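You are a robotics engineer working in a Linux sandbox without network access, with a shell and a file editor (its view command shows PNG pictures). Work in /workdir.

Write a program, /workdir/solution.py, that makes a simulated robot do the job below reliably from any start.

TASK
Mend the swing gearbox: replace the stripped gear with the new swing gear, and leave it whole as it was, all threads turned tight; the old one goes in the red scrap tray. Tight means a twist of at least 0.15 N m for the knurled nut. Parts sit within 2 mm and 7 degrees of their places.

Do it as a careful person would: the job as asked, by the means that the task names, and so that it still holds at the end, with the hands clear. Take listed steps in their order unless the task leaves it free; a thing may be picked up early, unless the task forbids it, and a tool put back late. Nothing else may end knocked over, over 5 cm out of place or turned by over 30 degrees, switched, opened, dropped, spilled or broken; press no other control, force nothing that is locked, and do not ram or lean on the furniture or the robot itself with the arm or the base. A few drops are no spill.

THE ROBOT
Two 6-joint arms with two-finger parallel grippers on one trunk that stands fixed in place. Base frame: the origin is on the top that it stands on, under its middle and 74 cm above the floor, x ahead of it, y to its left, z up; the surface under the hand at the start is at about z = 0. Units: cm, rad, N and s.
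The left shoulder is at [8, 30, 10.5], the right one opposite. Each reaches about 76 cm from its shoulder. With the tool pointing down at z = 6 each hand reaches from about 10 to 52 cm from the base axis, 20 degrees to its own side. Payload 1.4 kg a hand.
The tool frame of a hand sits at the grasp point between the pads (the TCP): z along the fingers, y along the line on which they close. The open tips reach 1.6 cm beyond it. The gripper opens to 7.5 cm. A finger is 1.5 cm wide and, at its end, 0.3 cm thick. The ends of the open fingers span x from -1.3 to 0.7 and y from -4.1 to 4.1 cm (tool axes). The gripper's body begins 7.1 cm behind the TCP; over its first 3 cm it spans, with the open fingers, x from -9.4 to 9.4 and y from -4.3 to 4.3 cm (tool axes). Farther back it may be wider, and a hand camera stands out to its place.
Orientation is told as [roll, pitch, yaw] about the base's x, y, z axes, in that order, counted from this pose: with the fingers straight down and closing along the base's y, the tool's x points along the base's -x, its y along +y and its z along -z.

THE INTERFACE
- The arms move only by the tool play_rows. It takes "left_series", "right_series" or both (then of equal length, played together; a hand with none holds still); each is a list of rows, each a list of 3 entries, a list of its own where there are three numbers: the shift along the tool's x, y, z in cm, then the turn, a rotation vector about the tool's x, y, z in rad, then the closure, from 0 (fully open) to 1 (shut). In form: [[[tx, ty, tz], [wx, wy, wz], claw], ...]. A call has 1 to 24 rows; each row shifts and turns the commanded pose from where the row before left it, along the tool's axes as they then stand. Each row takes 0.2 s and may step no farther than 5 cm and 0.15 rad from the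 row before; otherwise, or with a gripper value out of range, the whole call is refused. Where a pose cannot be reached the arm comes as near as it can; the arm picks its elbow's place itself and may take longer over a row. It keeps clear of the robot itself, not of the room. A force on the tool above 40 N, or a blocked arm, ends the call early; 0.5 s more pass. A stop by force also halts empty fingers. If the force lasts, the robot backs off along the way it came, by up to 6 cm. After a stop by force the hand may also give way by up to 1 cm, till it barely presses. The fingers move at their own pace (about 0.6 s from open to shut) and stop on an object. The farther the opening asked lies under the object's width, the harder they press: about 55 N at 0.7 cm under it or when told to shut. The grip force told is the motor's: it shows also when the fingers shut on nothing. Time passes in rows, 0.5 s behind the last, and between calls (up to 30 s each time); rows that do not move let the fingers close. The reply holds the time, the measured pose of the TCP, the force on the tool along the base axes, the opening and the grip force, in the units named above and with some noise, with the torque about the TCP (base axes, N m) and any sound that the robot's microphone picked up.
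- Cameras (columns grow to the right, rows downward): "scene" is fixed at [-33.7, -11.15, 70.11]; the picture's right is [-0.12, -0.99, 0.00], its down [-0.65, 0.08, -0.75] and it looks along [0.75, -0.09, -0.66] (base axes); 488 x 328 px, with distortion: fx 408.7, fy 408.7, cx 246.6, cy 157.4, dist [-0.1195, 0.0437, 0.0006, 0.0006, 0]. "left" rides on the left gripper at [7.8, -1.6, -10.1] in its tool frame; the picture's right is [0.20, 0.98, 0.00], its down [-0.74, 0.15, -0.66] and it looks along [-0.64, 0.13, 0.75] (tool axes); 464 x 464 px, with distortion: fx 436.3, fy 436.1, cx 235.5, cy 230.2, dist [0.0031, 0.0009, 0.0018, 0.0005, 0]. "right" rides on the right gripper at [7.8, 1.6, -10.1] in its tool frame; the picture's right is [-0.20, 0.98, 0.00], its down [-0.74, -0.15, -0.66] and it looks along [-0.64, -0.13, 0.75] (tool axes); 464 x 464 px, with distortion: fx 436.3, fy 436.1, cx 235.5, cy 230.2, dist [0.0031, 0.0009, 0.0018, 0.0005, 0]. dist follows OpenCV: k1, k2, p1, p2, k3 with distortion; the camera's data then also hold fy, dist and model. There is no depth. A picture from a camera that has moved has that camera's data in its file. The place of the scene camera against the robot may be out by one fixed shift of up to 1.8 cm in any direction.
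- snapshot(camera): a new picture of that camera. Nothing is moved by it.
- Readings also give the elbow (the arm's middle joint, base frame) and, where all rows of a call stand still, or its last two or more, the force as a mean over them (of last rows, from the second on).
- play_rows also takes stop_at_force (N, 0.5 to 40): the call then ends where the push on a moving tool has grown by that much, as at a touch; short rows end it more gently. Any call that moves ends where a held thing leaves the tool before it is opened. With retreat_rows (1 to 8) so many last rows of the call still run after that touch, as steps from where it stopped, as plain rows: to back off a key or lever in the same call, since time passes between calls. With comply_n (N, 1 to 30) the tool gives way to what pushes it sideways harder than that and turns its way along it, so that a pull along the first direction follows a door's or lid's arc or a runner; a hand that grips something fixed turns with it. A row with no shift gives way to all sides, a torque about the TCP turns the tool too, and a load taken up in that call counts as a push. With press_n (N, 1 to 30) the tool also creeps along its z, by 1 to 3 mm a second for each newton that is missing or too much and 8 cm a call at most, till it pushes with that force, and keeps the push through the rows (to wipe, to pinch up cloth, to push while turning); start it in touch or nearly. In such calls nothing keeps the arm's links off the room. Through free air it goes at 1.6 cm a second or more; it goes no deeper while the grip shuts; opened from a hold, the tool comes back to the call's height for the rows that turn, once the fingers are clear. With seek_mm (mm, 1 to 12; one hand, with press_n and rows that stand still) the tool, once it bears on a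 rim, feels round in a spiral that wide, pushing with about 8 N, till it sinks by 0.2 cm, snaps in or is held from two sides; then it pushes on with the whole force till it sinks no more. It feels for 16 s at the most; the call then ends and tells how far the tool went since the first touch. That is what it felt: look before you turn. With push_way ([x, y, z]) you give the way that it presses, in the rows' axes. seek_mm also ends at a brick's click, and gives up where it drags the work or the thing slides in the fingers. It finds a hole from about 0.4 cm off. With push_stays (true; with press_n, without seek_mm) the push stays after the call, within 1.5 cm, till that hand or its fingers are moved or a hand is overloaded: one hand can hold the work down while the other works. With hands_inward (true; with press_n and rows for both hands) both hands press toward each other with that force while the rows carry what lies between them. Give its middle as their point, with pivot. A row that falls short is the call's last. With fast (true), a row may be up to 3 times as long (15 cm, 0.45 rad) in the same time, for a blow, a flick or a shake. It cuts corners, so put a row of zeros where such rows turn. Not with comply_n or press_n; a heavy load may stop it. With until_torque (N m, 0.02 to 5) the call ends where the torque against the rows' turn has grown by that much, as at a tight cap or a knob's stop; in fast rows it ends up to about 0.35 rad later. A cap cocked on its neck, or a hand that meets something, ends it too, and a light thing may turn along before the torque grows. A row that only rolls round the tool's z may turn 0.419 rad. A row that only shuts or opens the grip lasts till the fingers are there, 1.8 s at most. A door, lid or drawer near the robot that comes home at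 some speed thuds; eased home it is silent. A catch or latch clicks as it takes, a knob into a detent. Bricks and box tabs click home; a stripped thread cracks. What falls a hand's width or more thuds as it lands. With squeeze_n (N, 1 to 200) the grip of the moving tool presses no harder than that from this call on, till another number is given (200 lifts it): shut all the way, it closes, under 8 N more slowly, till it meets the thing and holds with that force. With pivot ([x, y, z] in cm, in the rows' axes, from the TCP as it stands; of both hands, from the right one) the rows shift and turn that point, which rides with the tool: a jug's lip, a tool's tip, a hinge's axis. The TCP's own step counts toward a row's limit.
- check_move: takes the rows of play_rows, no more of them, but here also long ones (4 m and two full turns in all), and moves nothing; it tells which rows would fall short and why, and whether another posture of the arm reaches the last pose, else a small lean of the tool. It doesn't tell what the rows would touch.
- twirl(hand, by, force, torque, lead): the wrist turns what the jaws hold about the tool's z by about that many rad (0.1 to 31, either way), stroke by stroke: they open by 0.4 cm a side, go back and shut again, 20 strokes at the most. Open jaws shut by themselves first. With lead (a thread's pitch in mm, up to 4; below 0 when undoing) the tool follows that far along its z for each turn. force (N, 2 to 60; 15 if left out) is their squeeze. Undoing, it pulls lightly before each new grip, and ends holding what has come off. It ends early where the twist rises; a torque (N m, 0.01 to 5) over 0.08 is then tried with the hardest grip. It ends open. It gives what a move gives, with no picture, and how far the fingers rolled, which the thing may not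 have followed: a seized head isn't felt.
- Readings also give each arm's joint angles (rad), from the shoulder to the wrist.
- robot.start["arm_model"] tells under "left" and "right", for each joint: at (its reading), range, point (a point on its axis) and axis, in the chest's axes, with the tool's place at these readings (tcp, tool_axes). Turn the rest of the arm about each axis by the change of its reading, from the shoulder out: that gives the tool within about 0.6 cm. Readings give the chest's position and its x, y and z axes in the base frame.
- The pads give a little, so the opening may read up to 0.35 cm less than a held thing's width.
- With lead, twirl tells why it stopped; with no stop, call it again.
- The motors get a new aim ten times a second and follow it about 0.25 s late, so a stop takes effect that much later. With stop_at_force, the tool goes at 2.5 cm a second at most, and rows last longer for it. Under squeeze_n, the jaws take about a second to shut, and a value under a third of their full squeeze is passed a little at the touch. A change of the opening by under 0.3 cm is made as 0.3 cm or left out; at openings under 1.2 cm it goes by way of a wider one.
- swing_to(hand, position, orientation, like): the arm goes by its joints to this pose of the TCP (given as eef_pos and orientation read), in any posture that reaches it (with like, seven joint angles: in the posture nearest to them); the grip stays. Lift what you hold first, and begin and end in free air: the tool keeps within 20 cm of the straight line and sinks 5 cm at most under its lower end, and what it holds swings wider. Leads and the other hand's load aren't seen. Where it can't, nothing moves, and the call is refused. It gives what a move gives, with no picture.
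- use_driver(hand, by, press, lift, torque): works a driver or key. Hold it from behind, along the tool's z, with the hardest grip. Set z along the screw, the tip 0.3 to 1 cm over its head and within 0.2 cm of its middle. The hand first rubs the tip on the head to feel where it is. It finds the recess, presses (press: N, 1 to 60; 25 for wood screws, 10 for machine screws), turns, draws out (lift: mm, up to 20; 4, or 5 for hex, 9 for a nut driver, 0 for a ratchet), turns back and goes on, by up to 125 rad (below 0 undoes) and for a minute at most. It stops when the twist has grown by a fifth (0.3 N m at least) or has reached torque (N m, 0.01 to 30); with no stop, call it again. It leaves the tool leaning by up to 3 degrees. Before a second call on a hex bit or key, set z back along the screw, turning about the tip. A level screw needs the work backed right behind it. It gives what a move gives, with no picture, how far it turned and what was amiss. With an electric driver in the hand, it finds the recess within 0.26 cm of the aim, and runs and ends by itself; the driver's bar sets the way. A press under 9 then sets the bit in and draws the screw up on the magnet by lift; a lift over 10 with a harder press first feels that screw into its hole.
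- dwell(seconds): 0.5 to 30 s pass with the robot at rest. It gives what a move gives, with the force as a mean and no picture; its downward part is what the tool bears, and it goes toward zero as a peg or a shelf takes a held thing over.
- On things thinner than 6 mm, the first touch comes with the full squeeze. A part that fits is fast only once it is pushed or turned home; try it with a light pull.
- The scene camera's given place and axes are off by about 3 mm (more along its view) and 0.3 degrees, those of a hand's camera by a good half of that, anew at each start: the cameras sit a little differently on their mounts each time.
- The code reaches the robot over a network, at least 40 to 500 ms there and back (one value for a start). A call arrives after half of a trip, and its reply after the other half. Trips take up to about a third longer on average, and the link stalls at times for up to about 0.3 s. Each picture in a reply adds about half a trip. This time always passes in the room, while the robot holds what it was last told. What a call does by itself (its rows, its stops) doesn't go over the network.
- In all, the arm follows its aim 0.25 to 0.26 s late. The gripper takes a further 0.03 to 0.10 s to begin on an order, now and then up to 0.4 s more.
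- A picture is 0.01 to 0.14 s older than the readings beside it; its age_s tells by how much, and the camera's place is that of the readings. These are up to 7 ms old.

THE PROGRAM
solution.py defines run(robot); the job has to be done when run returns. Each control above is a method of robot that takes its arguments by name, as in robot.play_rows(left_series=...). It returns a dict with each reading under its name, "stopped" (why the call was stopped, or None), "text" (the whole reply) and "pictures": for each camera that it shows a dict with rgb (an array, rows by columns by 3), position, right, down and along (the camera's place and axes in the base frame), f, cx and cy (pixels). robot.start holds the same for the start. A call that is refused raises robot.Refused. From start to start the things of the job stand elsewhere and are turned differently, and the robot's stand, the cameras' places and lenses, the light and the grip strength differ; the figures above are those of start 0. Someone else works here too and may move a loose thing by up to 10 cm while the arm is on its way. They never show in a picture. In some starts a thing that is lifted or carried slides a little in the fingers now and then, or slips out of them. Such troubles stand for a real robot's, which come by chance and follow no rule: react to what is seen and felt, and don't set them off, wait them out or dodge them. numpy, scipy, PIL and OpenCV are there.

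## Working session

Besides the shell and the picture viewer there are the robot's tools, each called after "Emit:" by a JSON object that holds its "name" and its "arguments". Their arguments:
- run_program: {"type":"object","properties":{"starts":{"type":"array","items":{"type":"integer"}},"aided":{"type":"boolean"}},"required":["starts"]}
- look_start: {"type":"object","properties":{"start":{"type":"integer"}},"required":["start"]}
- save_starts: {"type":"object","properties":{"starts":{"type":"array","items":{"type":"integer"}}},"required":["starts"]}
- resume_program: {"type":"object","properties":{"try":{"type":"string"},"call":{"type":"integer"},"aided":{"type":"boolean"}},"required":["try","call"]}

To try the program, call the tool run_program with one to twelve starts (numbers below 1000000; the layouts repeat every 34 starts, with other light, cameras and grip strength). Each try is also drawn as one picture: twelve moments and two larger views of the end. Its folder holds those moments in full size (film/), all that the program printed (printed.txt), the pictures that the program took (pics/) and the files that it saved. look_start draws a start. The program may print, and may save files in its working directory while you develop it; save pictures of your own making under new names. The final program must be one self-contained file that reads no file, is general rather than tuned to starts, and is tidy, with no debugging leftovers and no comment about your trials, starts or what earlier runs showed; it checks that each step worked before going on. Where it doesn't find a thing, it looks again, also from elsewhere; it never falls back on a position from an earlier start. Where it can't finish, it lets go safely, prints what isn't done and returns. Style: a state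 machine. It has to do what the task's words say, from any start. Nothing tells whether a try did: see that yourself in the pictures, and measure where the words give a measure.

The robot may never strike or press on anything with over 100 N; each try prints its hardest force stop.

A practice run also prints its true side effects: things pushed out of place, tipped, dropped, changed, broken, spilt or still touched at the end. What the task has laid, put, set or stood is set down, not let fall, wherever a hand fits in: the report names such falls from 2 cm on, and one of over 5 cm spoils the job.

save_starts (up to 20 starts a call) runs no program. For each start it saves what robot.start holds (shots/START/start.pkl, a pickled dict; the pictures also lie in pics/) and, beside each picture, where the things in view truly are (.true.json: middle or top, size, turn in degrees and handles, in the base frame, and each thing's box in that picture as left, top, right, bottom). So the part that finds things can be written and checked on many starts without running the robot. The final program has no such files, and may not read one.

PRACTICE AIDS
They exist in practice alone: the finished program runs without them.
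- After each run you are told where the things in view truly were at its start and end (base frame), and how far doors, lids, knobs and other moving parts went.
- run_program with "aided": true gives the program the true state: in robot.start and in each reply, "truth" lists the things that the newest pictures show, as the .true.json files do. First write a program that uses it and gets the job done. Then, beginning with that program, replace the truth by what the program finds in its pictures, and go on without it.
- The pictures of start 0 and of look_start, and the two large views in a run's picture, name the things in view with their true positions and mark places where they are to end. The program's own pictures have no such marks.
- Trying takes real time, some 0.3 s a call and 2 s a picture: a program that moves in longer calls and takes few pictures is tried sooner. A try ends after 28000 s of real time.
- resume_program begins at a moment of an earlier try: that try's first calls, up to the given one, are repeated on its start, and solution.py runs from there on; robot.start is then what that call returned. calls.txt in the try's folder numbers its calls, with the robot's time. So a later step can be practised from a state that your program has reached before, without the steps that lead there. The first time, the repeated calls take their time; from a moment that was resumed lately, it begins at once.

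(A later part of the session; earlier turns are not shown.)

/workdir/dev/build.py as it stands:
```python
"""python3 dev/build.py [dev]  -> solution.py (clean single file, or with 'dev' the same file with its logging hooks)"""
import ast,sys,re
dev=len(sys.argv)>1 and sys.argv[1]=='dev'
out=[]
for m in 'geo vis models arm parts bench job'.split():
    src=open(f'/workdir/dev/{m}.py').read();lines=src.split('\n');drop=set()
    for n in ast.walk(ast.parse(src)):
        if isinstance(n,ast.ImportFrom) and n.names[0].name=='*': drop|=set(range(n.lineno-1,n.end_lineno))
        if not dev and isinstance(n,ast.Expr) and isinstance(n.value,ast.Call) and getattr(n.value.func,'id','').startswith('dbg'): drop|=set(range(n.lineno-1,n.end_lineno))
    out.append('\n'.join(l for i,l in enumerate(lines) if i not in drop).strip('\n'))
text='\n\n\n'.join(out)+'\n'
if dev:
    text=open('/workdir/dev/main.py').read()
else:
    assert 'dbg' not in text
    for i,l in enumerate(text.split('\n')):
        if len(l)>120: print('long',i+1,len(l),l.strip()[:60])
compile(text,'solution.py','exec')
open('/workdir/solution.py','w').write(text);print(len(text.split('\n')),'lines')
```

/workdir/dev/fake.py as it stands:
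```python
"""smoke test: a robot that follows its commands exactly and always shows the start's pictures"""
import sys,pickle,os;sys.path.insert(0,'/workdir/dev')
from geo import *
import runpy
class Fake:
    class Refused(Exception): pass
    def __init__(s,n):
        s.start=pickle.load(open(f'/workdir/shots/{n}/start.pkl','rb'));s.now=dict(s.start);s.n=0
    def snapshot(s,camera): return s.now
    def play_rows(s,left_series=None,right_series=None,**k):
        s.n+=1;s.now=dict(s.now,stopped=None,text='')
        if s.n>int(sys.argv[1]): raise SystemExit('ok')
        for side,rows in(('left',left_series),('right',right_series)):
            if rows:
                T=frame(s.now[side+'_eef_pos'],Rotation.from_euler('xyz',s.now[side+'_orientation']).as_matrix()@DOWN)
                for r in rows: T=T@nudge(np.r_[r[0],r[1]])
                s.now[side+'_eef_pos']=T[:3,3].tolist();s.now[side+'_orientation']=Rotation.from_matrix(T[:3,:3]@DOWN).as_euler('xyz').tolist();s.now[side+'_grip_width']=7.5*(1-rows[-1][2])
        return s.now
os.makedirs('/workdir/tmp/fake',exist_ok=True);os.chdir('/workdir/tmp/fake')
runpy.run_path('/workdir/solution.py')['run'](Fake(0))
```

```bash
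cd /workdir && cat dev/bench.py
```

```text
from parts import *

# ---------------------------------------------------------------- what is known of the work

GOOD, FAIR = 0.58, 0.46   # the share of a thing's edges that makes a sighting: anywhere, and where it is expected
BEARINGS = np.radians([50, 25, 0, 75, -25]), np.radians([-12, 12, 37, 62, 87, -37])   # of the first looks
ROUND = np.linspace(1.5, -0.7, 8)                                                      # of a look all round


class Bench:
    """Where the gearbox, its parts and the trays are, and the looks that keep this up to date."""

    def __init__(self, robot):
        self.robot = robot
        self.arms = [Arm(robot, side, robot.start) for side in ("left", "right")]
        self.arm = None
        self.box, self.box_share = None, GOOD
        self.trays, self.tray_merits = {}, {RED: 0.3, BLUE: 0.25}
        self.plan, self.tried = Plan(), []   # and the spots on it that the present step has tried
        self.nuts = [make_nut("first nut", 5.6), make_nut("second nut", -5.6)]
        self.cover, self.wheel = make_cover(), make_wheel()
        self.old_gear, self.new_gear = make_gear("stripped gear", 2.175), make_gear("new gear", 2.19)
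        self.new_gear.at, self.new_gear.pose = LOOSE, None
        self.parts = self.nuts + [self.cover, self.wheel, self.old_gear, self.new_gear]
        # How the held part lies in the hand, the doubt along the fingers, and its best sighting so far.
        self.grip, self.grip_play, self.grip_share = None, 0.0, 0.0

    @property
    def held(self):
        return next((part for part in self.parts if part.at == HAND), None)

    def where(self, part):
        """The part's pose in the room."""
        return {SEAT: self.box, HAND: self.arm.pose}.get(part.at, np.eye(4)) @ part.pose

    def box_shape(self, without=None):
        """The gearbox as it now stands, in its own frame."""
        covered = self.cover.at == SEAT or self.cover.at == LOOSE and self.beside_box(self.cover.pose[:3, 3]) < 2
        shapes = [stand_shape(), case_shape() if covered else open_case_shape()]
        for part in self.parts:
            if part.at == SEAT and part is not without:
                shapes.append(part.shape.placed(part.pose, edges=part.sure and part in (self.cover, self.wheel)))
        return Shape(*shapes)

    def bodies(self, without=None):
        """The bodies of the gearbox and of the loose parts, in the room."""
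        shapes = [part.shape.placed(part.pose) for part in self.parts
                  if part.at == LOOSE and part.pose is not None and part is not without]
        return Shape(self.box_shape(without).placed(self.box), *shapes).bodies

    def room(self, tool, width, without):
        """How far the hand at this pose keeps from the robot's columns and all other bodies, if above the table."""
        fixed = Shape().drum(0, 0, 0, 60, 6)
        for arm in self.arms:
            if arm is not self.arm:
                fixed.drum(*arm.chain.foot, 0, 40, 7)
        points = apply(tool, hand_points(width))
        table = min(0.0, without.span(without.pose)[0]) if without and without.at == LOOSE else 0.0
        if points[:, 2].min() < table + 0.1:
            return -1.0
        return min(clearance(points, fixed.bodies + self.bodies(without)), self.arm.elbow_room(tool))

    # The gearbox

    def find_box(self, picture):
        """Searches a picture for the gearbox. Returns its pose in the camera's frame and its share."""
        feet = np.array([arm.chain.foot for arm in self.arms])
        places = Plan.CELLS[np.linalg.norm(Plan.CELLS[:, None, :2] - feet, axis=2).min(axis=1) < 48]
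        places = places[picture.shows(places + 4 * UP) & (places[:, 0] > 3)]
        best, shape, doubt = (None, 0.0), self.box_shape(), [2, 2, 2, 0.05, 0.05, 0.15]
        if len(places):
            for pose in picture.scan(shape, places, [spin(turn) for turn in np.arange(36) * np.pi / 18], 1.0):
                expected = inv(picture.pose) @ pose
                seen, share = picture.fit_near(shape, expected, 0.4 * np.array(doubt), 3, (14, 12, 9, 6, 4, 3))
                seen, share = picture.fit(Shape(shape, slot_shape()), seen, expected, doubt, (5, 3, 2, 2))
                share *= min(1.0, len(picture.in_view(shape, seen)[0]) / 160)
                best = max(best, (seen, share), key=lambda result: result[1])
        dbg_log('find_box %.2f' % best[1], None if best[0] is None else (picture.pose @ best[0])[:3, 3])
        return best

    def adopt_box(self, picture, seen):
        """Takes a sighting of the gearbox, and learns the arm's errors from it."""
        change = gap(self.box, picture.pose @ seen)
        moved = not self.arm.errors.any() or norm(change[:2]) > 1.0 or abs(change[5]) > 0.1
        self.arm.learn_errors(seen, moved)
        picture.pose = self.arm.pose @ self.arm.mount
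        self.box = picture.pose @ seen
        dbg_box(self, picture, seen, change, moved)

    def sight_box(self, picture, search):
        """Refits the gearbox where it should be; with search, also wherever else in the picture."""
        shape, expected, doubt = self.box_shape(), inv(picture.pose) @ self.box, np.array([0.3] * 3 + [0.012] * 3)
        fine, count = Shape(shape, slot_shape()), len(picture.in_view(shape, expected)[0])
        seen, share = expected, 0.0
        if count >= (70 if search else 120):
            for tries, reaches in ((1, (7, 5, 3)), (8, (14, 9, 6, 4, 3))):
                if share < 0.65:
                    seen, _ = picture.fit_near(shape, expected, doubt * (1.5 if tries > 1 else 1), tries, reaches)
                    seen, share = picture.fit(fine, seen, expected, doubt, (3, 2, 2))
        elif search:   # little of it shows, so the readings have most of the say
            if count < 15:
                return True
            seen, share = picture.fit(fine, expected, expected, [0.2, 0.2, 0.06, 0.003, 0.003, 0.004], (7, 5, 3, 2))
        dbg_note(picture, box=share, count=count)
        if share < FAIR and search:
            seen, share = self.find_box(picture)
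            share *= share >= GOOD
        if share >= FAIR:
            self.adopt_box(picture, seen)
        return share >= FAIR

    def box_views(self, rolls=(0.0, 0.9, -0.9)):
        """Pictures of the whole gearbox from one side after another. Where it is gone, the hand looks all round."""
        for roll in rolls:
            view = self.arm.viewpoint(apply(self.box, (0, 2.8, 3)), self.carry_height() + 2, roll, -0.1)
            if view is not None:
                self.arm.travel(view, self.carry_height())
                picture = self.look()
                if self.sight_box(picture, True):
                    yield picture
                elif not any(self.sight_box(other, True) for other in self.sweep(ROUND)):
                    raise Trouble("the gearbox is not to be seen")

    def view_box(self):
        next(self.box_views(), None)

    # The parts

    def note_grip(self, part, pose, play=0.12):
        part.at, part.pose = HAND, pose
        self.grip, self.grip_play, self.grip_share = pose, play, 0.0
        self.arm.nearest = NEAREST + 3.5 * part.fin

    def sight_held(self, picture, part):
        """Finds how the part lies in the fingers; it may have slid down or swung."""
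        def fit():
            return part.fit(picture, tool, self.grip, [0.12, 0.08, self.grip_play, 0.01, 0.015, 0.02], 3)

        if self.arm.width < 0.5 * part.width:
            raise Trouble(f"the {part.name} has slipped out of the fingers")
        tool = inv(self.arm.mount)
        seen, share = fit()
        if share < max(GOOD, self.grip_share - 0.12):
            doubt = [0.15, 0.08, 0.5, 0.02, 0.06, 0.05] if part.threaded else [0.4, 0.1, 0.5, 0.03, 0.2, 0.05]
            slid, slid_share = part.fit(picture, tool, self.grip, doubt, 24)
            if slid_share > max(FAIR, share + 0.12):
                dbg_log('SLID %.2f %.2f' % (share, slid_share), gap(self.grip, self.arm.mount @ slid))
                self.note_grip(part, self.arm.mount @ slid)
                seen, share = fit()
        dbg_part(self, picture, part, seen, share, self.arm.mount @ seen)
        self.grip_share, part.sure = max(self.grip_share, share), share >= FAIR
        if part.sure:
            part.pose = self.arm.mount @ seen
        picture.screens += part.shape.placed(tool @ part.pose).bodies

    def feel_held(self, part, error):
        """A touch has shown the held part to be this much lower than seen: it is farther from the camera."""
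        sight = part.middle(part.pose) - self.arm.mount[:3, 3]
        self.note_grip(part, shift(*sight * error / -(self.arm.pose[2, :3] @ sight)) @ part.pose, 0.01)

    def sight_seated(self, picture, part, play):
        """Measures how a part sits on its pin or studs, within this play in height."""
        pose = part.pose if part.fin else shift(z=part.pose[2, 3] - part.seat[2, 3]) @ part.seat
        box = inv(picture.pose) @ self.box
        screens = self.box_shape(part).placed(box).bodies if part.teeth else ()
        for aside in (0.12,) if part.fin else (0.04, 0.12):
            doubt = [aside, aside, play, 0.006, 0.006, 0.02]
            seen, share = part.fit(picture, box @ pose, np.eye(4), doubt, 4 if play < 0.4 else 10, screens)
            if share >= GOOD:
                break
        dbg_part(self, picture, part, seen, share, inv(box) @ seen)
        if share >= FAIR:
            part.pose = upright(inv(box) @ seen) if part.fin else shift(*(inv(box) @ seen)[:3, 3])
        return share >= FAIR

    def sight_loose(self, picture, part, around):
        """Refits a loose part; if it is not there, seeks it within a radius, lying as it did."""
        def fit(pose):
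            sway = 0.05 if part.askew else 0.012
            doubt = [0.3, 0.3, 0.08 if part.threaded else 0.3, sway, sway, 0.05 if part.fin or part.askew else 0.02]
            base = upright(pose)
            seen, share = part.fit(picture, inv(picture.pose) @ base, inv(base) @ pose, doubt, 6, screens)
            share *= min(1.0, len(picture.in_view(part.outline(), seen, screens)[0]) / 45)
            pose = picture.pose @ seen
            strayed = self.beside_box(pose[:3, 3]) == 0 and self.beside_box(part.pose[:3, 3]) > 1
            return pose, 0.0 if strayed or self.taken(pose, part) else share

        screens = picture.facing(self.bodies(part))
        pose, share = fit(part.pose)
        step = 0.4 if part.fin else 0.25
        places = grid(part.pose[:3, 3], around, step)
        places = places[picture.shows(places + part.top / 2 * UP)]
        if share < GOOD and len(places) > 1:
            turns = next(part.rests()) if part.fin else [frame(axes=part.pose[:3, :3])]
            fits = [fit(pose) for pose in picture.scan(part.outline(), places, turns, step, 5)]
            pose, share = max([(pose, share)] + fits, key=lambda result: result[1])
        dbg_part(self, picture, part, inv(picture.pose) @ pose, share, pose)
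        found = share >= (FAIR if norm(gap(part.pose, pose)[:3]) < 0.5 else GOOD)
        if found:
            part.pose = upright(pose) if pose[2, 2] > 0.995 else pose
        return found

    def find_loose(self, part, middle, around):
        """Looks from all sides for a part that lies anyhow within a radius. Returns its pose or None."""
        pictures, bodies, step = list(self.views(middle)), self.bodies(part), 0.25 if part.threaded else 0.35
        trays = [Shape().drum(*place[:2], 0, 0.4, 6.5) for place in self.trays.values()]
        places = floor(grid(middle, around, step), bodies + Shape(*trays).bodies)
        shown = [picture.shows(places + UP, picture.facing(bodies)) for picture in pictures]
        poses = [self.box @ part.seat]
        for turns in part.rests() if pictures else ():
            merits = sum(picture.merits(part.solid, places, turns, step) * mask
                         for picture, mask in zip(pictures, shown))
            poses += peaks(merits, places, turns, step, 4)
        best, most = None, 15.0
        for pose in poses if pictures else ():
            fits = [fit_all(pictures, part.solid, pose, bodies)]
            if 0.35 < fits[0][1] < 0.75:   # the height is what the search has guessed least well
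                fits += [fit_all(pictures, part.solid, shift(z=rise) @ fits[0][0], bodies) for rise in (-0.35, 0.35)]
            pose, share, count = max(fits, key=lambda result: result[1])
            dbg_find(self, pictures, part, pose, share, count)
            if share >= FAIR and (share - 0.3) * count > most and not self.taken(pose, part):
                best, most = pose, (share - 0.3) * count
        return best

    def taken(self, pose, part):
        """Whether another part is known to be at this pose."""
        return any(norm(other.middle(self.where(other)) - part.middle(pose)) < 1.2 for other in self.parts
                   if other is not part and other.pose is not None)

    def masked(self, part):
        """Whether other things stand between the hand's camera and a loose part."""
        eye = (self.arm.pose @ self.arm.mount)[:3, 3]
        return hidden(part.middle(part.pose)[None], eye, self.bodies(part), -0.3)[0]

    def beside_box(self, places):
        """The level distance of the nearest of these places from the gearbox's base plate."""
        beyond = abs(apply(inv(self.box), places)[..., :2] - (0, 2.8)) - (8.5, 7.5)
        return np.linalg.norm(np.maximum(beyond, 0), axis=-1).min()

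    # The table

    def note_trays(self, plan):
        for colour, least in self.tray_merits.items():
            place, merit = plan.tray(colour)
            if merit > least and min(arm.chain.range(place) for arm in self.arms) < 64:
                self.trays[colour], self.tray_merits[colour] = place, merit
                dbg_log('tray', colour, place, '%.2f' % merit)

    def view_tray(self, colour):
        """Looks at a tray past the fingers on either side, or else all round for it, and returns its middle."""
        for attempt in range(3):
            place, plan = self.trays[colour], Plan()
            self.tray_merits[colour] = 0.25
            for side in (-1, 1) if self.held else (0,):
                aside = apply(spin(self.arm.chain.bearing(place)), (0, 7 * side, 0))
                self.arm.travel(self.arm.viewpoint(place + aside, self.carry_height(), 0, -0.18), self.carry_height())
                plan.draw(self.look(), 1.0)
            self.note_trays(plan)
            if self.tray_merits[colour] == 0.25:
                for picture in self.sweep(ROUND[1:], True) if attempt else self.sweep(ROUND):
                    plan.draw(picture, 1.0)
                self.note_trays(plan)
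            elif norm(self.trays[colour] - place) < 5:
                return self.trays[colour]
        raise Trouble("a tray is not to be seen")

    def map_table(self):
        plan = Plan()
        for picture in self.sweep(ROUND):
            self.sight_box(picture, False)
            plan.draw(picture, 1.0)
        self.note_trays(plan)

    def spots(self, part, rolls):
        """Tool poses that put the held part on bare table, as upright as the hand can lean; the handiest first."""
        lean = np.arctan2(-part.pose[0, 2], -part.pose[2, 2])
        tool = frame(axes=part.pose[:3, :3].T @ rot((0, lean - np.clip(lean, *LEANS), 0)))
        tool = spin(np.arctan2(tool[0, 1], tool[1, 1])) @ tool
        tool = shift(*-(tool @ part.pose)[:2, 3], -part.span(tool @ part.pose)[0]) @ tool
        cells = Plan.CELLS
        ranges = np.linalg.norm(cells[:, :2] - self.arm.chain.foot, axis=1)
        keep = (ranges > 18) & (ranges < 40) & (self.plan.distances([OTHER], 5).ravel() > 9)
        keep &= (np.linalg.norm(cells, axis=1) > 23) & (cells[:, 0] > 12)
        costs = np.linalg.norm(cells - self.box[:3, 3], axis=1) + 0.4 * abs(ranges - 25)
        costs += sum(20 * (np.linalg.norm(cells - spot, axis=1) < 6) for spot in self.tried)
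        for cell, roll in product(cells[keep][np.argsort(costs[keep])], rolls):
            pose = shift(*cell) @ spin(self.arm.chain.bearing(cell) + roll) @ tool
            if self.bare(pose @ part.pose, part):
                yield pose

    def bare(self, pose, part, spare=0.0):
        """Whether the table is bare under and around the part at this pose."""
        discs, around = apply(pose, np.outer(part.discs, (1, 0, 0))), part.radius + spare + 2 * part.askew
        if (self.plan.at(self.plan.bare, discs) < around + 2).any():
            return False
        others = [(apply(other.pose, (x, 0, 0)), other.radius) for other in self.parts for x in other.discs
                  if other.at == LOOSE and other.pose is not None]
        gaps = [np.linalg.norm(discs - place, axis=1).min() - radius for place, radius in others]
        return self.beside_box(discs) > around + 3 and min(gaps, default=np.inf) > around + 4

    # Looking

    def carry_height(self):
        """The TCP's height at which the hand and what it holds pass over the gearbox."""
        return 10.0 + (self.held.hang if self.held else 2.0)

    def look(self):
        """A picture from the working hand. It keeps the held part and the table's plan up to date."""
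        picture = self.arm.look()
        if self.held:
            self.sight_held(picture, self.held)
        if self.arm.errors.any():
            self.plan.draw(picture, 0.0, picture.facing(self.bodies()))
        return picture

    def views(self, target, rolls=(0.0, 1.0, -1.0, 1.9, -1.9)):
        """Pictures of a place from one side after another, with the gearbox refitted in each."""
        apart = self.plan.distances([OTHER], 7)
        for roll in rolls:
            view = self.arm.viewpoint(target, self.carry_height(), roll)
            if view is not None and min(self.room(view, self.arm.width, None), self.plan.at(apart, view[:3, 3])) > 1:
                self.arm.travel(view, self.carry_height())
                picture = self.look()
                self.sight_box(picture, False)
                yield picture

    def sweep(self, bearings, far=False):
        for bearing in bearings:
            self.arm.travel(self.arm.lookout(bearing, far), self.carry_height())
            yield self.look()
```

```bash
cd /workdir && cat dev/arm.py dev/parts.py
```

```text
from models import *

# ---------------------------------------------------------------- the arms

JOINTS = [0, 1, 3, 4, 5, 6]   # the third of the seven joints that are told does not move
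FULL_OPEN = 7.5
NEAREST = 13.0                # how near its own foot an empty hand may travel
LEAST_BEND = 0.78             # of the elbow: an arm that is stretched farther shakes
SPARE = 0.06                  # rad that a planned pose leaves to the joints' ends


class Trouble(Exception):
    """A step has not worked."""


class Chain:
    """An arm's kinematics, from the model that comes with the start."""

    def __init__(self, start, side):
        model = start["arm_model"][side]
        chest = frame(start["chest position"], np.array(start["chest axes"]).T)
        self.home = np.array(model["at"])[JOINTS]
        self.limits = np.array(model["range"])[JOINTS]
        self.limits[2, 0] = LEAST_BEND
        self.points = apply(chest, np.array(model["point"])[JOINTS])
        self.axes = np.array(model["axis"])[JOINTS] @ chest[:3, :3].T
        self.axes /= np.linalg.norm(self.axes, axis=1)[:, None]
        self.tool = chest @ frame(model["tcp"], Rotation.from_matrix(np.array(model["tool_axes"]).T).as_matrix())
        self.foot = self.points[0, :2]

    def links(self, angles):
        """The tool's pose, and a point on each joint's axis and that axis."""
        pose, points, axes = np.eye(4), [], []
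        turns = Rotation.from_rotvec(self.axes * (angles - self.home)[:, None]).as_matrix()
        for point, axis, turn in zip(self.points, self.axes, turns):
            points.append(apply(pose, point))
            axes.append(pose[:3, :3] @ axis)
            pose = pose @ frame(point - turn @ point, turn)
        return pose @ self.tool, np.array(points), np.array(axes)

    def pose(self, angles):
        return self.links(angles)[0]

    def bearing(self, place):
        return float(np.arctan2(place[1] - self.foot[1], place[0] - self.foot[0]))

    def range(self, place):
        return norm(place[:2] - self.foot)

    def angles(self, pose):
        """The joint angles for a pose, whatever their ranges; None where it is too far."""
        guess, bearing = self.home.copy(), self.bearing(pose[:3, 3])
        guess[0] = bearing * self.axes[0, 2]
        guess[5] = wrap(heading(pose @ frame(axes=DOWN)) - bearing) * self.axes[5, 2]
        for _ in range(30):
            now, points, axes = self.links(guess)
            miss = np.r_[pose[:3, 3] - now[:3, 3], 20 * rotvec(pose[:3, :3] @ now[:3, :3].T)]
            if abs(miss).max() < 1e-3:
                return guess
            slopes = np.vstack([np.cross(axes, now[:3, 3] - points).T, 20 * axes.T])
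            step = slopes.T @ np.linalg.solve(slopes @ slopes.T + 0.3 * np.eye(6), miss)
            guess = guess + step * min(1.0, 0.5 / abs(step).max())
        return None


class Arm:
    """One arm. Its poses are true ones: the readings plus their errors, as far as these are learnt."""

    def __init__(self, robot, side, start):
        self.robot, self.side = robot, side
        self.chain = Chain(start, side)
        # The six joints' errors, the height's error, and the gearbox's x, y and turn.
        self.errors = np.zeros(10)
        self.spread = np.diag(np.square([0.02, 0.02, 0.02, 0.04, 0.04, 0.06, 0.4, 0, 0, 0]))
        self.read(start)
        self.command = self.told
        self.claw, self.nearest = 0.0, NEAREST
        picture = Picture(start["pictures"][side])
        self.mount = self.told_mount = inv(self.told) @ picture.told
        self.mount_share = 0.0
        self.learn_mount(picture)

    def read(self, reply):
        self.reply = reply
        axes = Rotation.from_euler("xyz", reply[self.side + "_orientation"]).as_matrix() @ DOWN
        self.told = frame(reply[self.side + "_eef_pos"], axes)
        self.width = reply[self.side + "_grip_width"]

    # What is learnt

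    def learn_mount(self, picture):
        """Finds how the camera sits on the hand from where it shows the open fingers."""
        expected = inv(self.told_mount)
        tool, share = picture.fit(finger_edges(self.width), expected, expected, [0.15] * 3 + [0.0025] * 3,
                                  (14, 10, 8, 6, 4, 3, 2))
        if share > max(self.mount_share, 0.4):
            self.mount, self.mount_share = inv(tool), share

    def learn_errors(self, seen, moved):
        """A Kalman step on a sighting of the gearbox, which stands level on the table."""
        angles = self.chain.angles(self.told)

        def miss(errors):
            sighting = shift(z=errors[6]) @ self.chain.pose(angles + errors[:6]) @ self.mount @ seen
            return gap(shift(*errors[7:9]) @ spin(errors[9]), sighting)

        if moved:
            sighting = self.pose @ self.mount @ seen
            self.errors[7:] = *sighting[:2, 3], heading(sighting)
            self.spread[7:] = self.spread[:, 7:] = 0
            self.spread[7:, 7:] = np.diag([9.0, 9.0, 0.1])
        self.spread += np.diag(np.square([0.0005] * 6 + [0.02] * 3 + [0.001]))
        before, noise = self.errors.copy(), np.diag(np.square([0.08] * 3 + [0.005] * 3))
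        for _ in range(3):
            now = miss(self.errors)
            slopes = np.array([miss(self.errors + 1e-5 * axis) - now for axis in np.eye(10)]).T / 1e-5
            gain = self.spread @ slopes.T @ np.linalg.inv(slopes @ self.spread @ slopes.T + noise)
            self.errors = before - gain @ (now + slopes @ (before - self.errors))
        self.spread -= gain @ slopes @ self.spread

    def true(self, told):
        angles = self.chain.angles(told)
        return told if angles is None else shift(z=self.errors[6]) @ self.chain.pose(angles + self.errors[:6])

    def angles(self, pose):
        angles = self.chain.angles(shift(z=-self.errors[6]) @ pose)
        return None if angles is None else angles - self.errors[:6]

    def asked(self, pose):
        """The command for a true pose."""
        angles = self.angles(pose)
        return pose if angles is None else self.chain.pose(angles)

    @property
    def pose(self):
        return self.true(self.told)

    @property
    def slack(self):
        """A distance between the hand and its command that friction alone does not account for."""
        return 0.32 + 0.0075 * self.chain.range(self.told[:3, 3])

    # Planning

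    def reaches(self, pose, rise=0.0):
        """Whether the arm reaches the pose, and also that much above it."""
        angles, (low, high) = self.angles(pose), self.chain.limits.T
        if angles is None or (angles < low + SPARE).any() or (angles > high - SPARE).any():
            return False
        return not rise or self.reaches(shift(z=rise) @ pose)

    def elbow_room(self, pose):
        """How far the hand and its camera keep, at this pose, from the upper arm and the column under it."""
        angles = self.angles(pose)
        if angles is None:
            return -1.0
        shoulder, elbow = self.chain.links(angles)[1][1:3]
        spine = np.vstack([np.linspace(shoulder * (1, 1, 0), shoulder, 6), np.linspace(shoulder, elbow, 14)])
        balls = apply(pose, [(-2.6, 0, -6), (7.2, self.mount[1, 3], -12.5)])
        return float((np.linalg.norm(spine[:, None] - balls, axis=2) - (11.5, 6.9)).min())

    def facing(self, place, roll=0.0, lean=0.0, sway=0.0):
        """A tool pose: rolled against its bearing, the fingers leaning away from the arm's foot and to the side."""
        axes = rot((sway, -lean, 0)) @ rot((0, 0, roll)) @ DOWN
        return shift(*place) @ spin(self.chain.bearing(place)) @ frame(axes=axes)

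    def stance(self, pose):
        """The roll, lean and sway of a tool pose."""
        axes = rot((0, 0, -self.chain.bearing(pose[:3, 3]))) @ pose[:3, :3] @ DOWN
        swing = np.cross(UP, axes[:, 2]) / np.sinc(tilt(pose) / np.pi)
        return heading(frame(axes=rot(-swing) @ axes)), -swing[1], swing[0]

    def reachable(self, place, roll=0.0, lean=0.0, sway=0.0):
        """The pose at this place that leans no more than the arm needs to get there, or None."""
        poses = (self.facing(place, roll, more, sway) for more in np.arange(lean, 0.9, 0.04))
        return next(filter(self.reaches, poses), None)

    def above(self, pose, height):
        """The pose raised to a height, leaning as far as that takes."""
        return self.reachable(np.r_[pose[:2, 3], max(height, pose[2, 3])], *self.stance(pose))

    def lookout(self, inward, far=False):
        """A pose near the arm's foot that overlooks the table at this angle toward the robot's middle."""
        bearing = -inward if self.side == "left" else inward
        place = self.chain.foot + (20 if far else self.nearest + 1) * np.array([np.cos(bearing), np.sin(bearing)])
        return self.facing(np.r_[place, 15.5], 0, 0.32 if far else 0.12)

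    def viewpoint(self, target, height, roll=0.0, row=-0.22):
        """A pose at this height from which the camera shows the target clear of the fingers, or None."""
        way, view = self.chain.bearing(target) + roll, None
        for back in np.arange(0.0, 22, 1.5):
            place = np.r_[target[:2] - back * np.array([np.cos(way), np.sin(way)]), height]
            pose = self.reachable(place, wrap(way - self.chain.bearing(place)))
            if pose is not None and self.chain.range(place) > self.nearest - 2:
                view, seen = pose, apply(inv(pose @ self.mount), target)
                if seen[1] > row * seen[2]:
                    break
        return view

    def line(self, start, goal, step):
        """Commands along the straight way between two."""
        way = gap(start, goal)
        count = int(max(1, np.ceil(norm(way[:3]) / step), np.ceil(norm(way[3:]) / 0.14)))
        return [start @ nudge(way * (k + 1) / count) for k in range(count)]

    # Moving

    def play(self, commands, may_stop=False, **options):
        """Plays one row for each command. Returns why it was stopped, if it may stop."""
        for first in range(0, len(commands), 24):
            rows = []
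            for command in commands[first:first + 24]:
                step = gap(self.command, command)
                rows.append([step[:3].tolist(), step[3:].tolist(), self.claw])
                self.command = command
            self.read(self.robot.play_rows(**{self.side + "_series": rows}, **options))
            dbg(self, len(rows), options)
            short = re.search(r"out of reach.*?row (\d+)", self.reply["text"])
            stopped = self.reply["stopped"] or (short and "out of reach")
            if stopped:
                self.command = self.told if self.reply["stopped"] else commands[first + int(short[1]) - 1]
                if may_stop:
                    return stopped
                raise Trouble(f"the {self.side} arm was stopped: {stopped}")
        return None

    def sync(self):
        """Corrects the record of the command: in free air no joint rests farther from it than friction allows."""
        now, asked = self.chain.angles(self.told), self.chain.angles(self.command)
        if now is not None and asked is not None:
            dbg_sync(self, now, asked)
            self.command = self.chain.pose(now + np.clip(asked - now, -0.009, 0.009))

    def escape(self, height):
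        """Takes back whatever push is left in the command, and climbs to a height by the readings alone."""
        eased = shift(z=max(0.0, self.command[2, 3] - self.told[2, 3])) @ self.told
        self.play(self.line(self.command, eased, 0.5), may_stop=True)
        for _ in range(12):
            self.command = self.told
            goal = self.above(self.pose, self.pose[2, 3] + 1.2)
            if goal is None or self.move(goal, 0.6, may_stop=True) or self.pose[2, 3] > height:
                break
        self.command = self.told

    def move(self, goal, step=1.5, **options):
        return self.play(self.line(self.command, self.asked(goal), step), **options)

    def rise(self, by, step=1.0):
        """Moves straight up. Returns how far the hand has followed."""
        start = self.told[2, 3]
        self.move(shift(z=by + start - self.command[2, 3]) @ self.true(self.command), step)
        return self.told[2, 3] - start

    def travel(self, goal, height=0.0):
        """Goes up to a height, across at that height, and down to the goal."""
        if goal is None:
            raise Trouble(f"the {self.side} arm does not reach far enough")
        self.sync()
        start = self.true(self.command)
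        ends = [start[:3, 3], goal[:3, 3]]
        corners = [ends[0]] + [np.r_[end[:2], max(end[2], height)] for end in ends] + [ends[1]]
        stances = np.repeat([self.stance(start), self.stance(goal)], 2, axis=0)
        nearest = min(self.nearest, *map(self.chain.range, ends))
        commands = [self.command]
        for leg in range(3):
            way, turn = corners[leg + 1] - corners[leg], stances[leg + 1] - stances[leg]
            count = int(np.ceil(max(norm(way) / 2.4, norm(turn) / 0.12) - 0.1))
            for share in np.arange(1, count + 1) / max(count, 1):
                place = corners[leg] + share * way
                place[:2] += (place[:2] - self.chain.foot) * max(0.0, nearest / self.chain.range(place) - 1)
                pose = self.reachable(place, *(stances[leg] + share * turn))
                while leg == 1 and pose is not None and self.chain.range(place) < 22 and self.elbow_room(pose) < 0:
                    place[:2] += (place[:2] - self.chain.foot) / self.chain.range(place)
                    pose = self.reachable(place, *(stances[leg] + share * turn))
                if pose is not None:
                    commands += self.line(commands[-1], self.asked(pose), 3.0)
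        self.play(commands[1:] + self.line(commands[-1], self.asked(goal), 3.0))

    def settle(self, goal, within=0.05, tries=6):
        """Goes to a pose in free air and works off what the joints' friction leaves."""
        aim = self.asked(goal)
        for attempt in range(tries):
            miss = gap(self.told, aim)
            if norm(miss[:3]) < within and norm(miss[3:]) < within / 5:
                break
            trim = gap(aim, self.command @ nudge(0.8 * miss)) * (attempt > 0 or norm(miss[:3]) < 0.5)
            trim /= max(1.0, norm(trim[:3]) / self.slack, norm(trim[3:]) / 0.04)
            self.play(self.line(self.command, aim @ nudge(trim), 1.0))
        if norm(gap(self.told, aim)[:3]) > self.slack:
            raise Trouble(f"the {self.side} hand is held up")

    def lower(self, goal, step=0.3):
        """Feels its way straight down to a pose, keeping to that line. True if something bears it."""
        aim, aside = self.asked(goal), np.zeros(2)
        while True:
            height = self.told[2, 3]
            left = height - aim[2, 3]
            if left < 0.05:
                return False
            line = self.asked(shift(z=left) @ goal)
            trim = np.clip(aside + 0.6 * (line[:2, 3] - self.told[:2, 3]), -0.35, 0.35) - aside
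            drop = min(step, left + 0.05)
            aside += trim
            way = self.asked(shift(z=left - drop) @ goal)[:3, 3] - line[:3, 3] + np.r_[trim, 0]
            self.play([shift(*way / 2) @ self.command, shift(*way) @ self.command])
            stalled = height - self.told[2, 3] < 0.3 * drop
            if self.told[2, 3] - self.command[2, 3] > self.slack + (0.0 if stalled else 0.5):
                return True

    def wiggle(self, middle):
        """Circles and rocks a little about a point while the push stays."""
        start, commands = self.command, []
        for k in range(1, 25):
            size, angle = np.sin(k * np.pi / 24), k * np.pi / 4
            swing = size * np.array([0.5 * np.cos(angle), 0.5 * np.sin(angle), -0.2, 0.03 * np.sin(0.6 * angle),
                                     0.03 * np.cos(0.6 * angle), 0.04 * np.sin(1.4 * angle)])
            commands.append(shift(*middle) @ nudge(swing) @ shift(*-middle) @ start)
        self.play(commands)

    def turn(self, axis, angle, step, rise=0.0, **options):
        """Turns the hand about the upright through a point, anticlockwise seen from above."""
        start, count = self.true(self.command), int(np.ceil(abs(angle) / step))
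        poses = [shift(*axis + UP * rise * share) @ spin(angle * share) @ shift(*-axis) @ start
                 for share in np.arange(1, count + 1) / max(count, 1)]
        return self.play([self.asked(pose) for pose in takewhile(self.reaches, poses)], may_stop=True,
                         fast=step > 0.14, **options)

    def open(self, width):
        self.claw, self.nearest = float(np.clip(1 - width / FULL_OPEN, 0, 1)), NEAREST
        self.play([self.command])

    def shut(self, force):
        self.claw = 1.0
        self.play([self.command], squeeze_n=force)

    def look(self):
        data = self.robot.snapshot(camera=self.side)["pictures"][self.side]
        picture = Picture(data)
        if self.width > FULL_OPEN - 0.1 and self.mount_share < 0.8:
            self.learn_mount(picture)
        picture.pose = self.pose @ self.mount
        picture.screens = [planes @ self.mount for planes in finger_bodies(self.width)]
        dbg_pic(self, data, picture)
        return picture
from arm import *

# ---------------------------------------------------------------- the parts

SEAT, LOOSE, HAND, SCRAP = "in its place", "on the table", "in the hand", "in the scrap tray"
PITCH = 0.08            # of the studs' thread
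LEANS = (-0.52, 0.75)   # how far the hand can lean back and forth with its fingertips at the table


@dataclass(eq=False)
class Part:
    """A part of the gearbox. Its pose is in the gearbox's frame, the room's or the tool's, as it is at."""

    name: str
    shape: Shape            # as it shows from above
    drums: tuple            # radius, bottom and top of its cylinders; askew, it is held across the first
    tilts: tuple            # at which it can lie, in degrees
    seat: np.ndarray        # its pose in the mended gearbox
    top: float
    radius: float           # of the discs that make its footprint
    hang: float             # the TCP's height over its bottom when it is held upright
    widths: tuple           # what the grip reads when it is held upright, and askew
    play: float             # how much wider the fingers open round it
    squeeze: float
    gates: tuple            # heights of its bottom at which it is lined up on the way in
    rest: float             # the height at which it comes to rest when put in
    pin: float              # the height at which it stops when it misses its pin or studs
    discs: tuple = (0.0,)   # x of those discs
    teeth: tuple = ()       # the height, number and radius of its teeth
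    keyed: bool = False     # it goes back turned as it was
    fin: bool = False       # it is held by a fin along its x
    threaded: bool = False
    at: str = SEAT
    pose: np.ndarray = None
    sure: bool = True       # its pose has been borne out by sight
    askew: bool = False     # it has fallen on its side or its head

    def __post_init__(self):
        self.pose = self.seat
        self.solid = self.shape if self.fin else round_shape(self.drums)   # as it shows from any side

    @property
    def width(self):
        return self.widths[self.askew]

    @property
    def opening(self):
        return self.width + self.play

    @property
    def lift(self):
        """How far it has to rise to be clear of its seat."""
        return max(self.gates) - self.seat[2, 3]

    def middle(self, pose):
        return apply(pose, self.top / 2 * UP)

    def span(self, pose):
        """The heights of its lowest and its highest point at a pose."""
        heights = [pose[2, 3] + end * pose[2, 2] + side * radius * norm(pose[:2, 2])
                   for radius, *ends in self.drums for end in ends for side in (1, -1)]
        return min(heights), max(heights)

    def rests(self):
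        """For each way in which it can lie, its poses with the middle over the origin."""
        for angle in np.radians(self.tilts):
            pose = frame(axes=rot((0, angle, 0))) @ shift(z=-self.top / 2)
            count = 48 if self.fin else max(1, round(np.sin(angle) * (4 + 8 * max(self.top, self.radius))))
            yield [spin(2 * np.pi * k / count) @ shift(z=-self.span(pose)[0]) @ pose for k in range(count)]

    def outline(self):
        """The shape with its teeth as a plain rim."""
        if self.askew or not self.teeth:
            return self.solid if self.askew else self.shape
        height, _, radius = self.teeth
        shape = Shape(self.shape).ring(0, 0, height, radius + 0.02, 36)
        return shape.ring(0, 0, height - 0.6, radius + 0.05, 24, 0, NEAR)

    def fit(self, picture, base, offset, doubt, tries, screens=()):
        """Fits the part, expected at base @ offset, with the doubt in base's axes. Returns its pose and share."""
        pose, share = picture.fit_near(self.outline().placed(offset), base, doubt, tries, (7, 5, 3, 2), screens)
        if self.askew or not self.teeth:
            return pose @ offset, share
        fine, results = Shape(self.shape).teeth(*self.teeth), []
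        for start in (pose, base):
            for phase in np.arange(-2, 2) * np.pi / 2 / self.teeth[1]:
                turned = offset @ spin(phase)
                fitted, share = picture.fit(fine.placed(turned), start, base, doubt, (4, 3, 2, 2), screens)
                results.append((fitted @ turned, share))
        return max(results, key=lambda result: result[1])

    def holds(self):
        """The tool's poses, in the part's frame, at which it can be gripped, each with what it costs."""
        turns = (0, np.pi) if self.fin else np.arange(24) * np.pi / 12
        if self.askew:   # the fingers close level and lean as far as they can toward its top
            for turn, lean, depth in product(turns, np.arange(-3.1, 3.15, 0.1), (0.5, 0.25, 0.0)):
                hold = spin(turn) @ frame(np.mean(self.drums[0][1:]) * UP, rot((0, -lean, 0)) @ DOWN)
                rise = (self.pose @ hold)[2]
                if abs(rise[1]) < 0.14 and rise[2] < -0.68:
                    left = abs(lean - np.clip(lean, *LEANS))
                    yield hold @ shift(z=depth - 1.5), 12 * left + 2 * abs(lean) - 8 * depth
        else:
            for turn, lean in product(turns, (0.0, 0.12, -0.12, 0.24, -0.24, 0.34, 0.44, 0.52, 0.6, 0.68)):
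                place = shift(1.5) @ spin(turn) @ shift(-0.3) if self.fin else spin(turn)
                yield place @ frame(self.hang * UP, rot((0, -lean, 0)) @ DOWN), 12 * abs(lean)


def make_nut(name, x):
    return Part(name, nut_shape(), ((1.13, 0.53, 1.4), (0.63, 0, 0.53)), (0, 46, 90, 180), shift(x, 0, 6.3),
                top=1.4, radius=1.2, hang=1.8, widths=(2.15, 2.15), play=0.95, squeeze=25,
                gates=(7.6,), rest=6.75, pin=7.19, threaded=True)


def make_gear(name, radius):
    return Part(name, gear_shape(), ((2.2, 0, 0.6), (0.7, 0.6, 2.2)), (0, 135, 180), shift(1.6, 0, 3),
                top=2.2, radius=2.3, hang=2.45, widths=(1.3, 4.45), play=1.0, squeeze=35,
                gates=(5.9, 4.9), rest=3.0, pin=4.57, teeth=(0.6, 44, radius))


def make_wheel():
    return Part("worm wheel", wheel_shape(), ((0.66, 1.6, 5.1), (1.72, 0.9, 1.6), (0.82, 0, 0.9)), (0, 44, 107),
                shift(-1.4, 0, 3), top=5.2, radius=1.8, hang=5.2, widths=(1.2, 1.2), play=1.5, squeeze=40,
                gates=(5.8, 4.9), rest=3.0, pin=4.57, teeth=(1.6, 34, 1.68), keyed=True)


def make_cover():
    return Part("cover", cover_shape(), ((3.2, 0, 2.1),), (0,), shift(0, 0, 5.4),
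                top=2.1, radius=3.2, hang=2.62, widths=(0.32, 0.32), play=1.7, squeeze=45,
                gates=(8.6, 7.5), rest=5.4, pin=7.19, discs=(-3.5, 0.0, 3.5), keyed=True, fin=True)
```

```bash
cd /workdir && python3 dev/build.py && diff solution.py tmp/solution_043.py && timeout 500 python3 dev/fake.py 12 | tail -5; grep -n "dbg\|truth\|open(\"" solution.py | head
```

```text
1824 linesok
```

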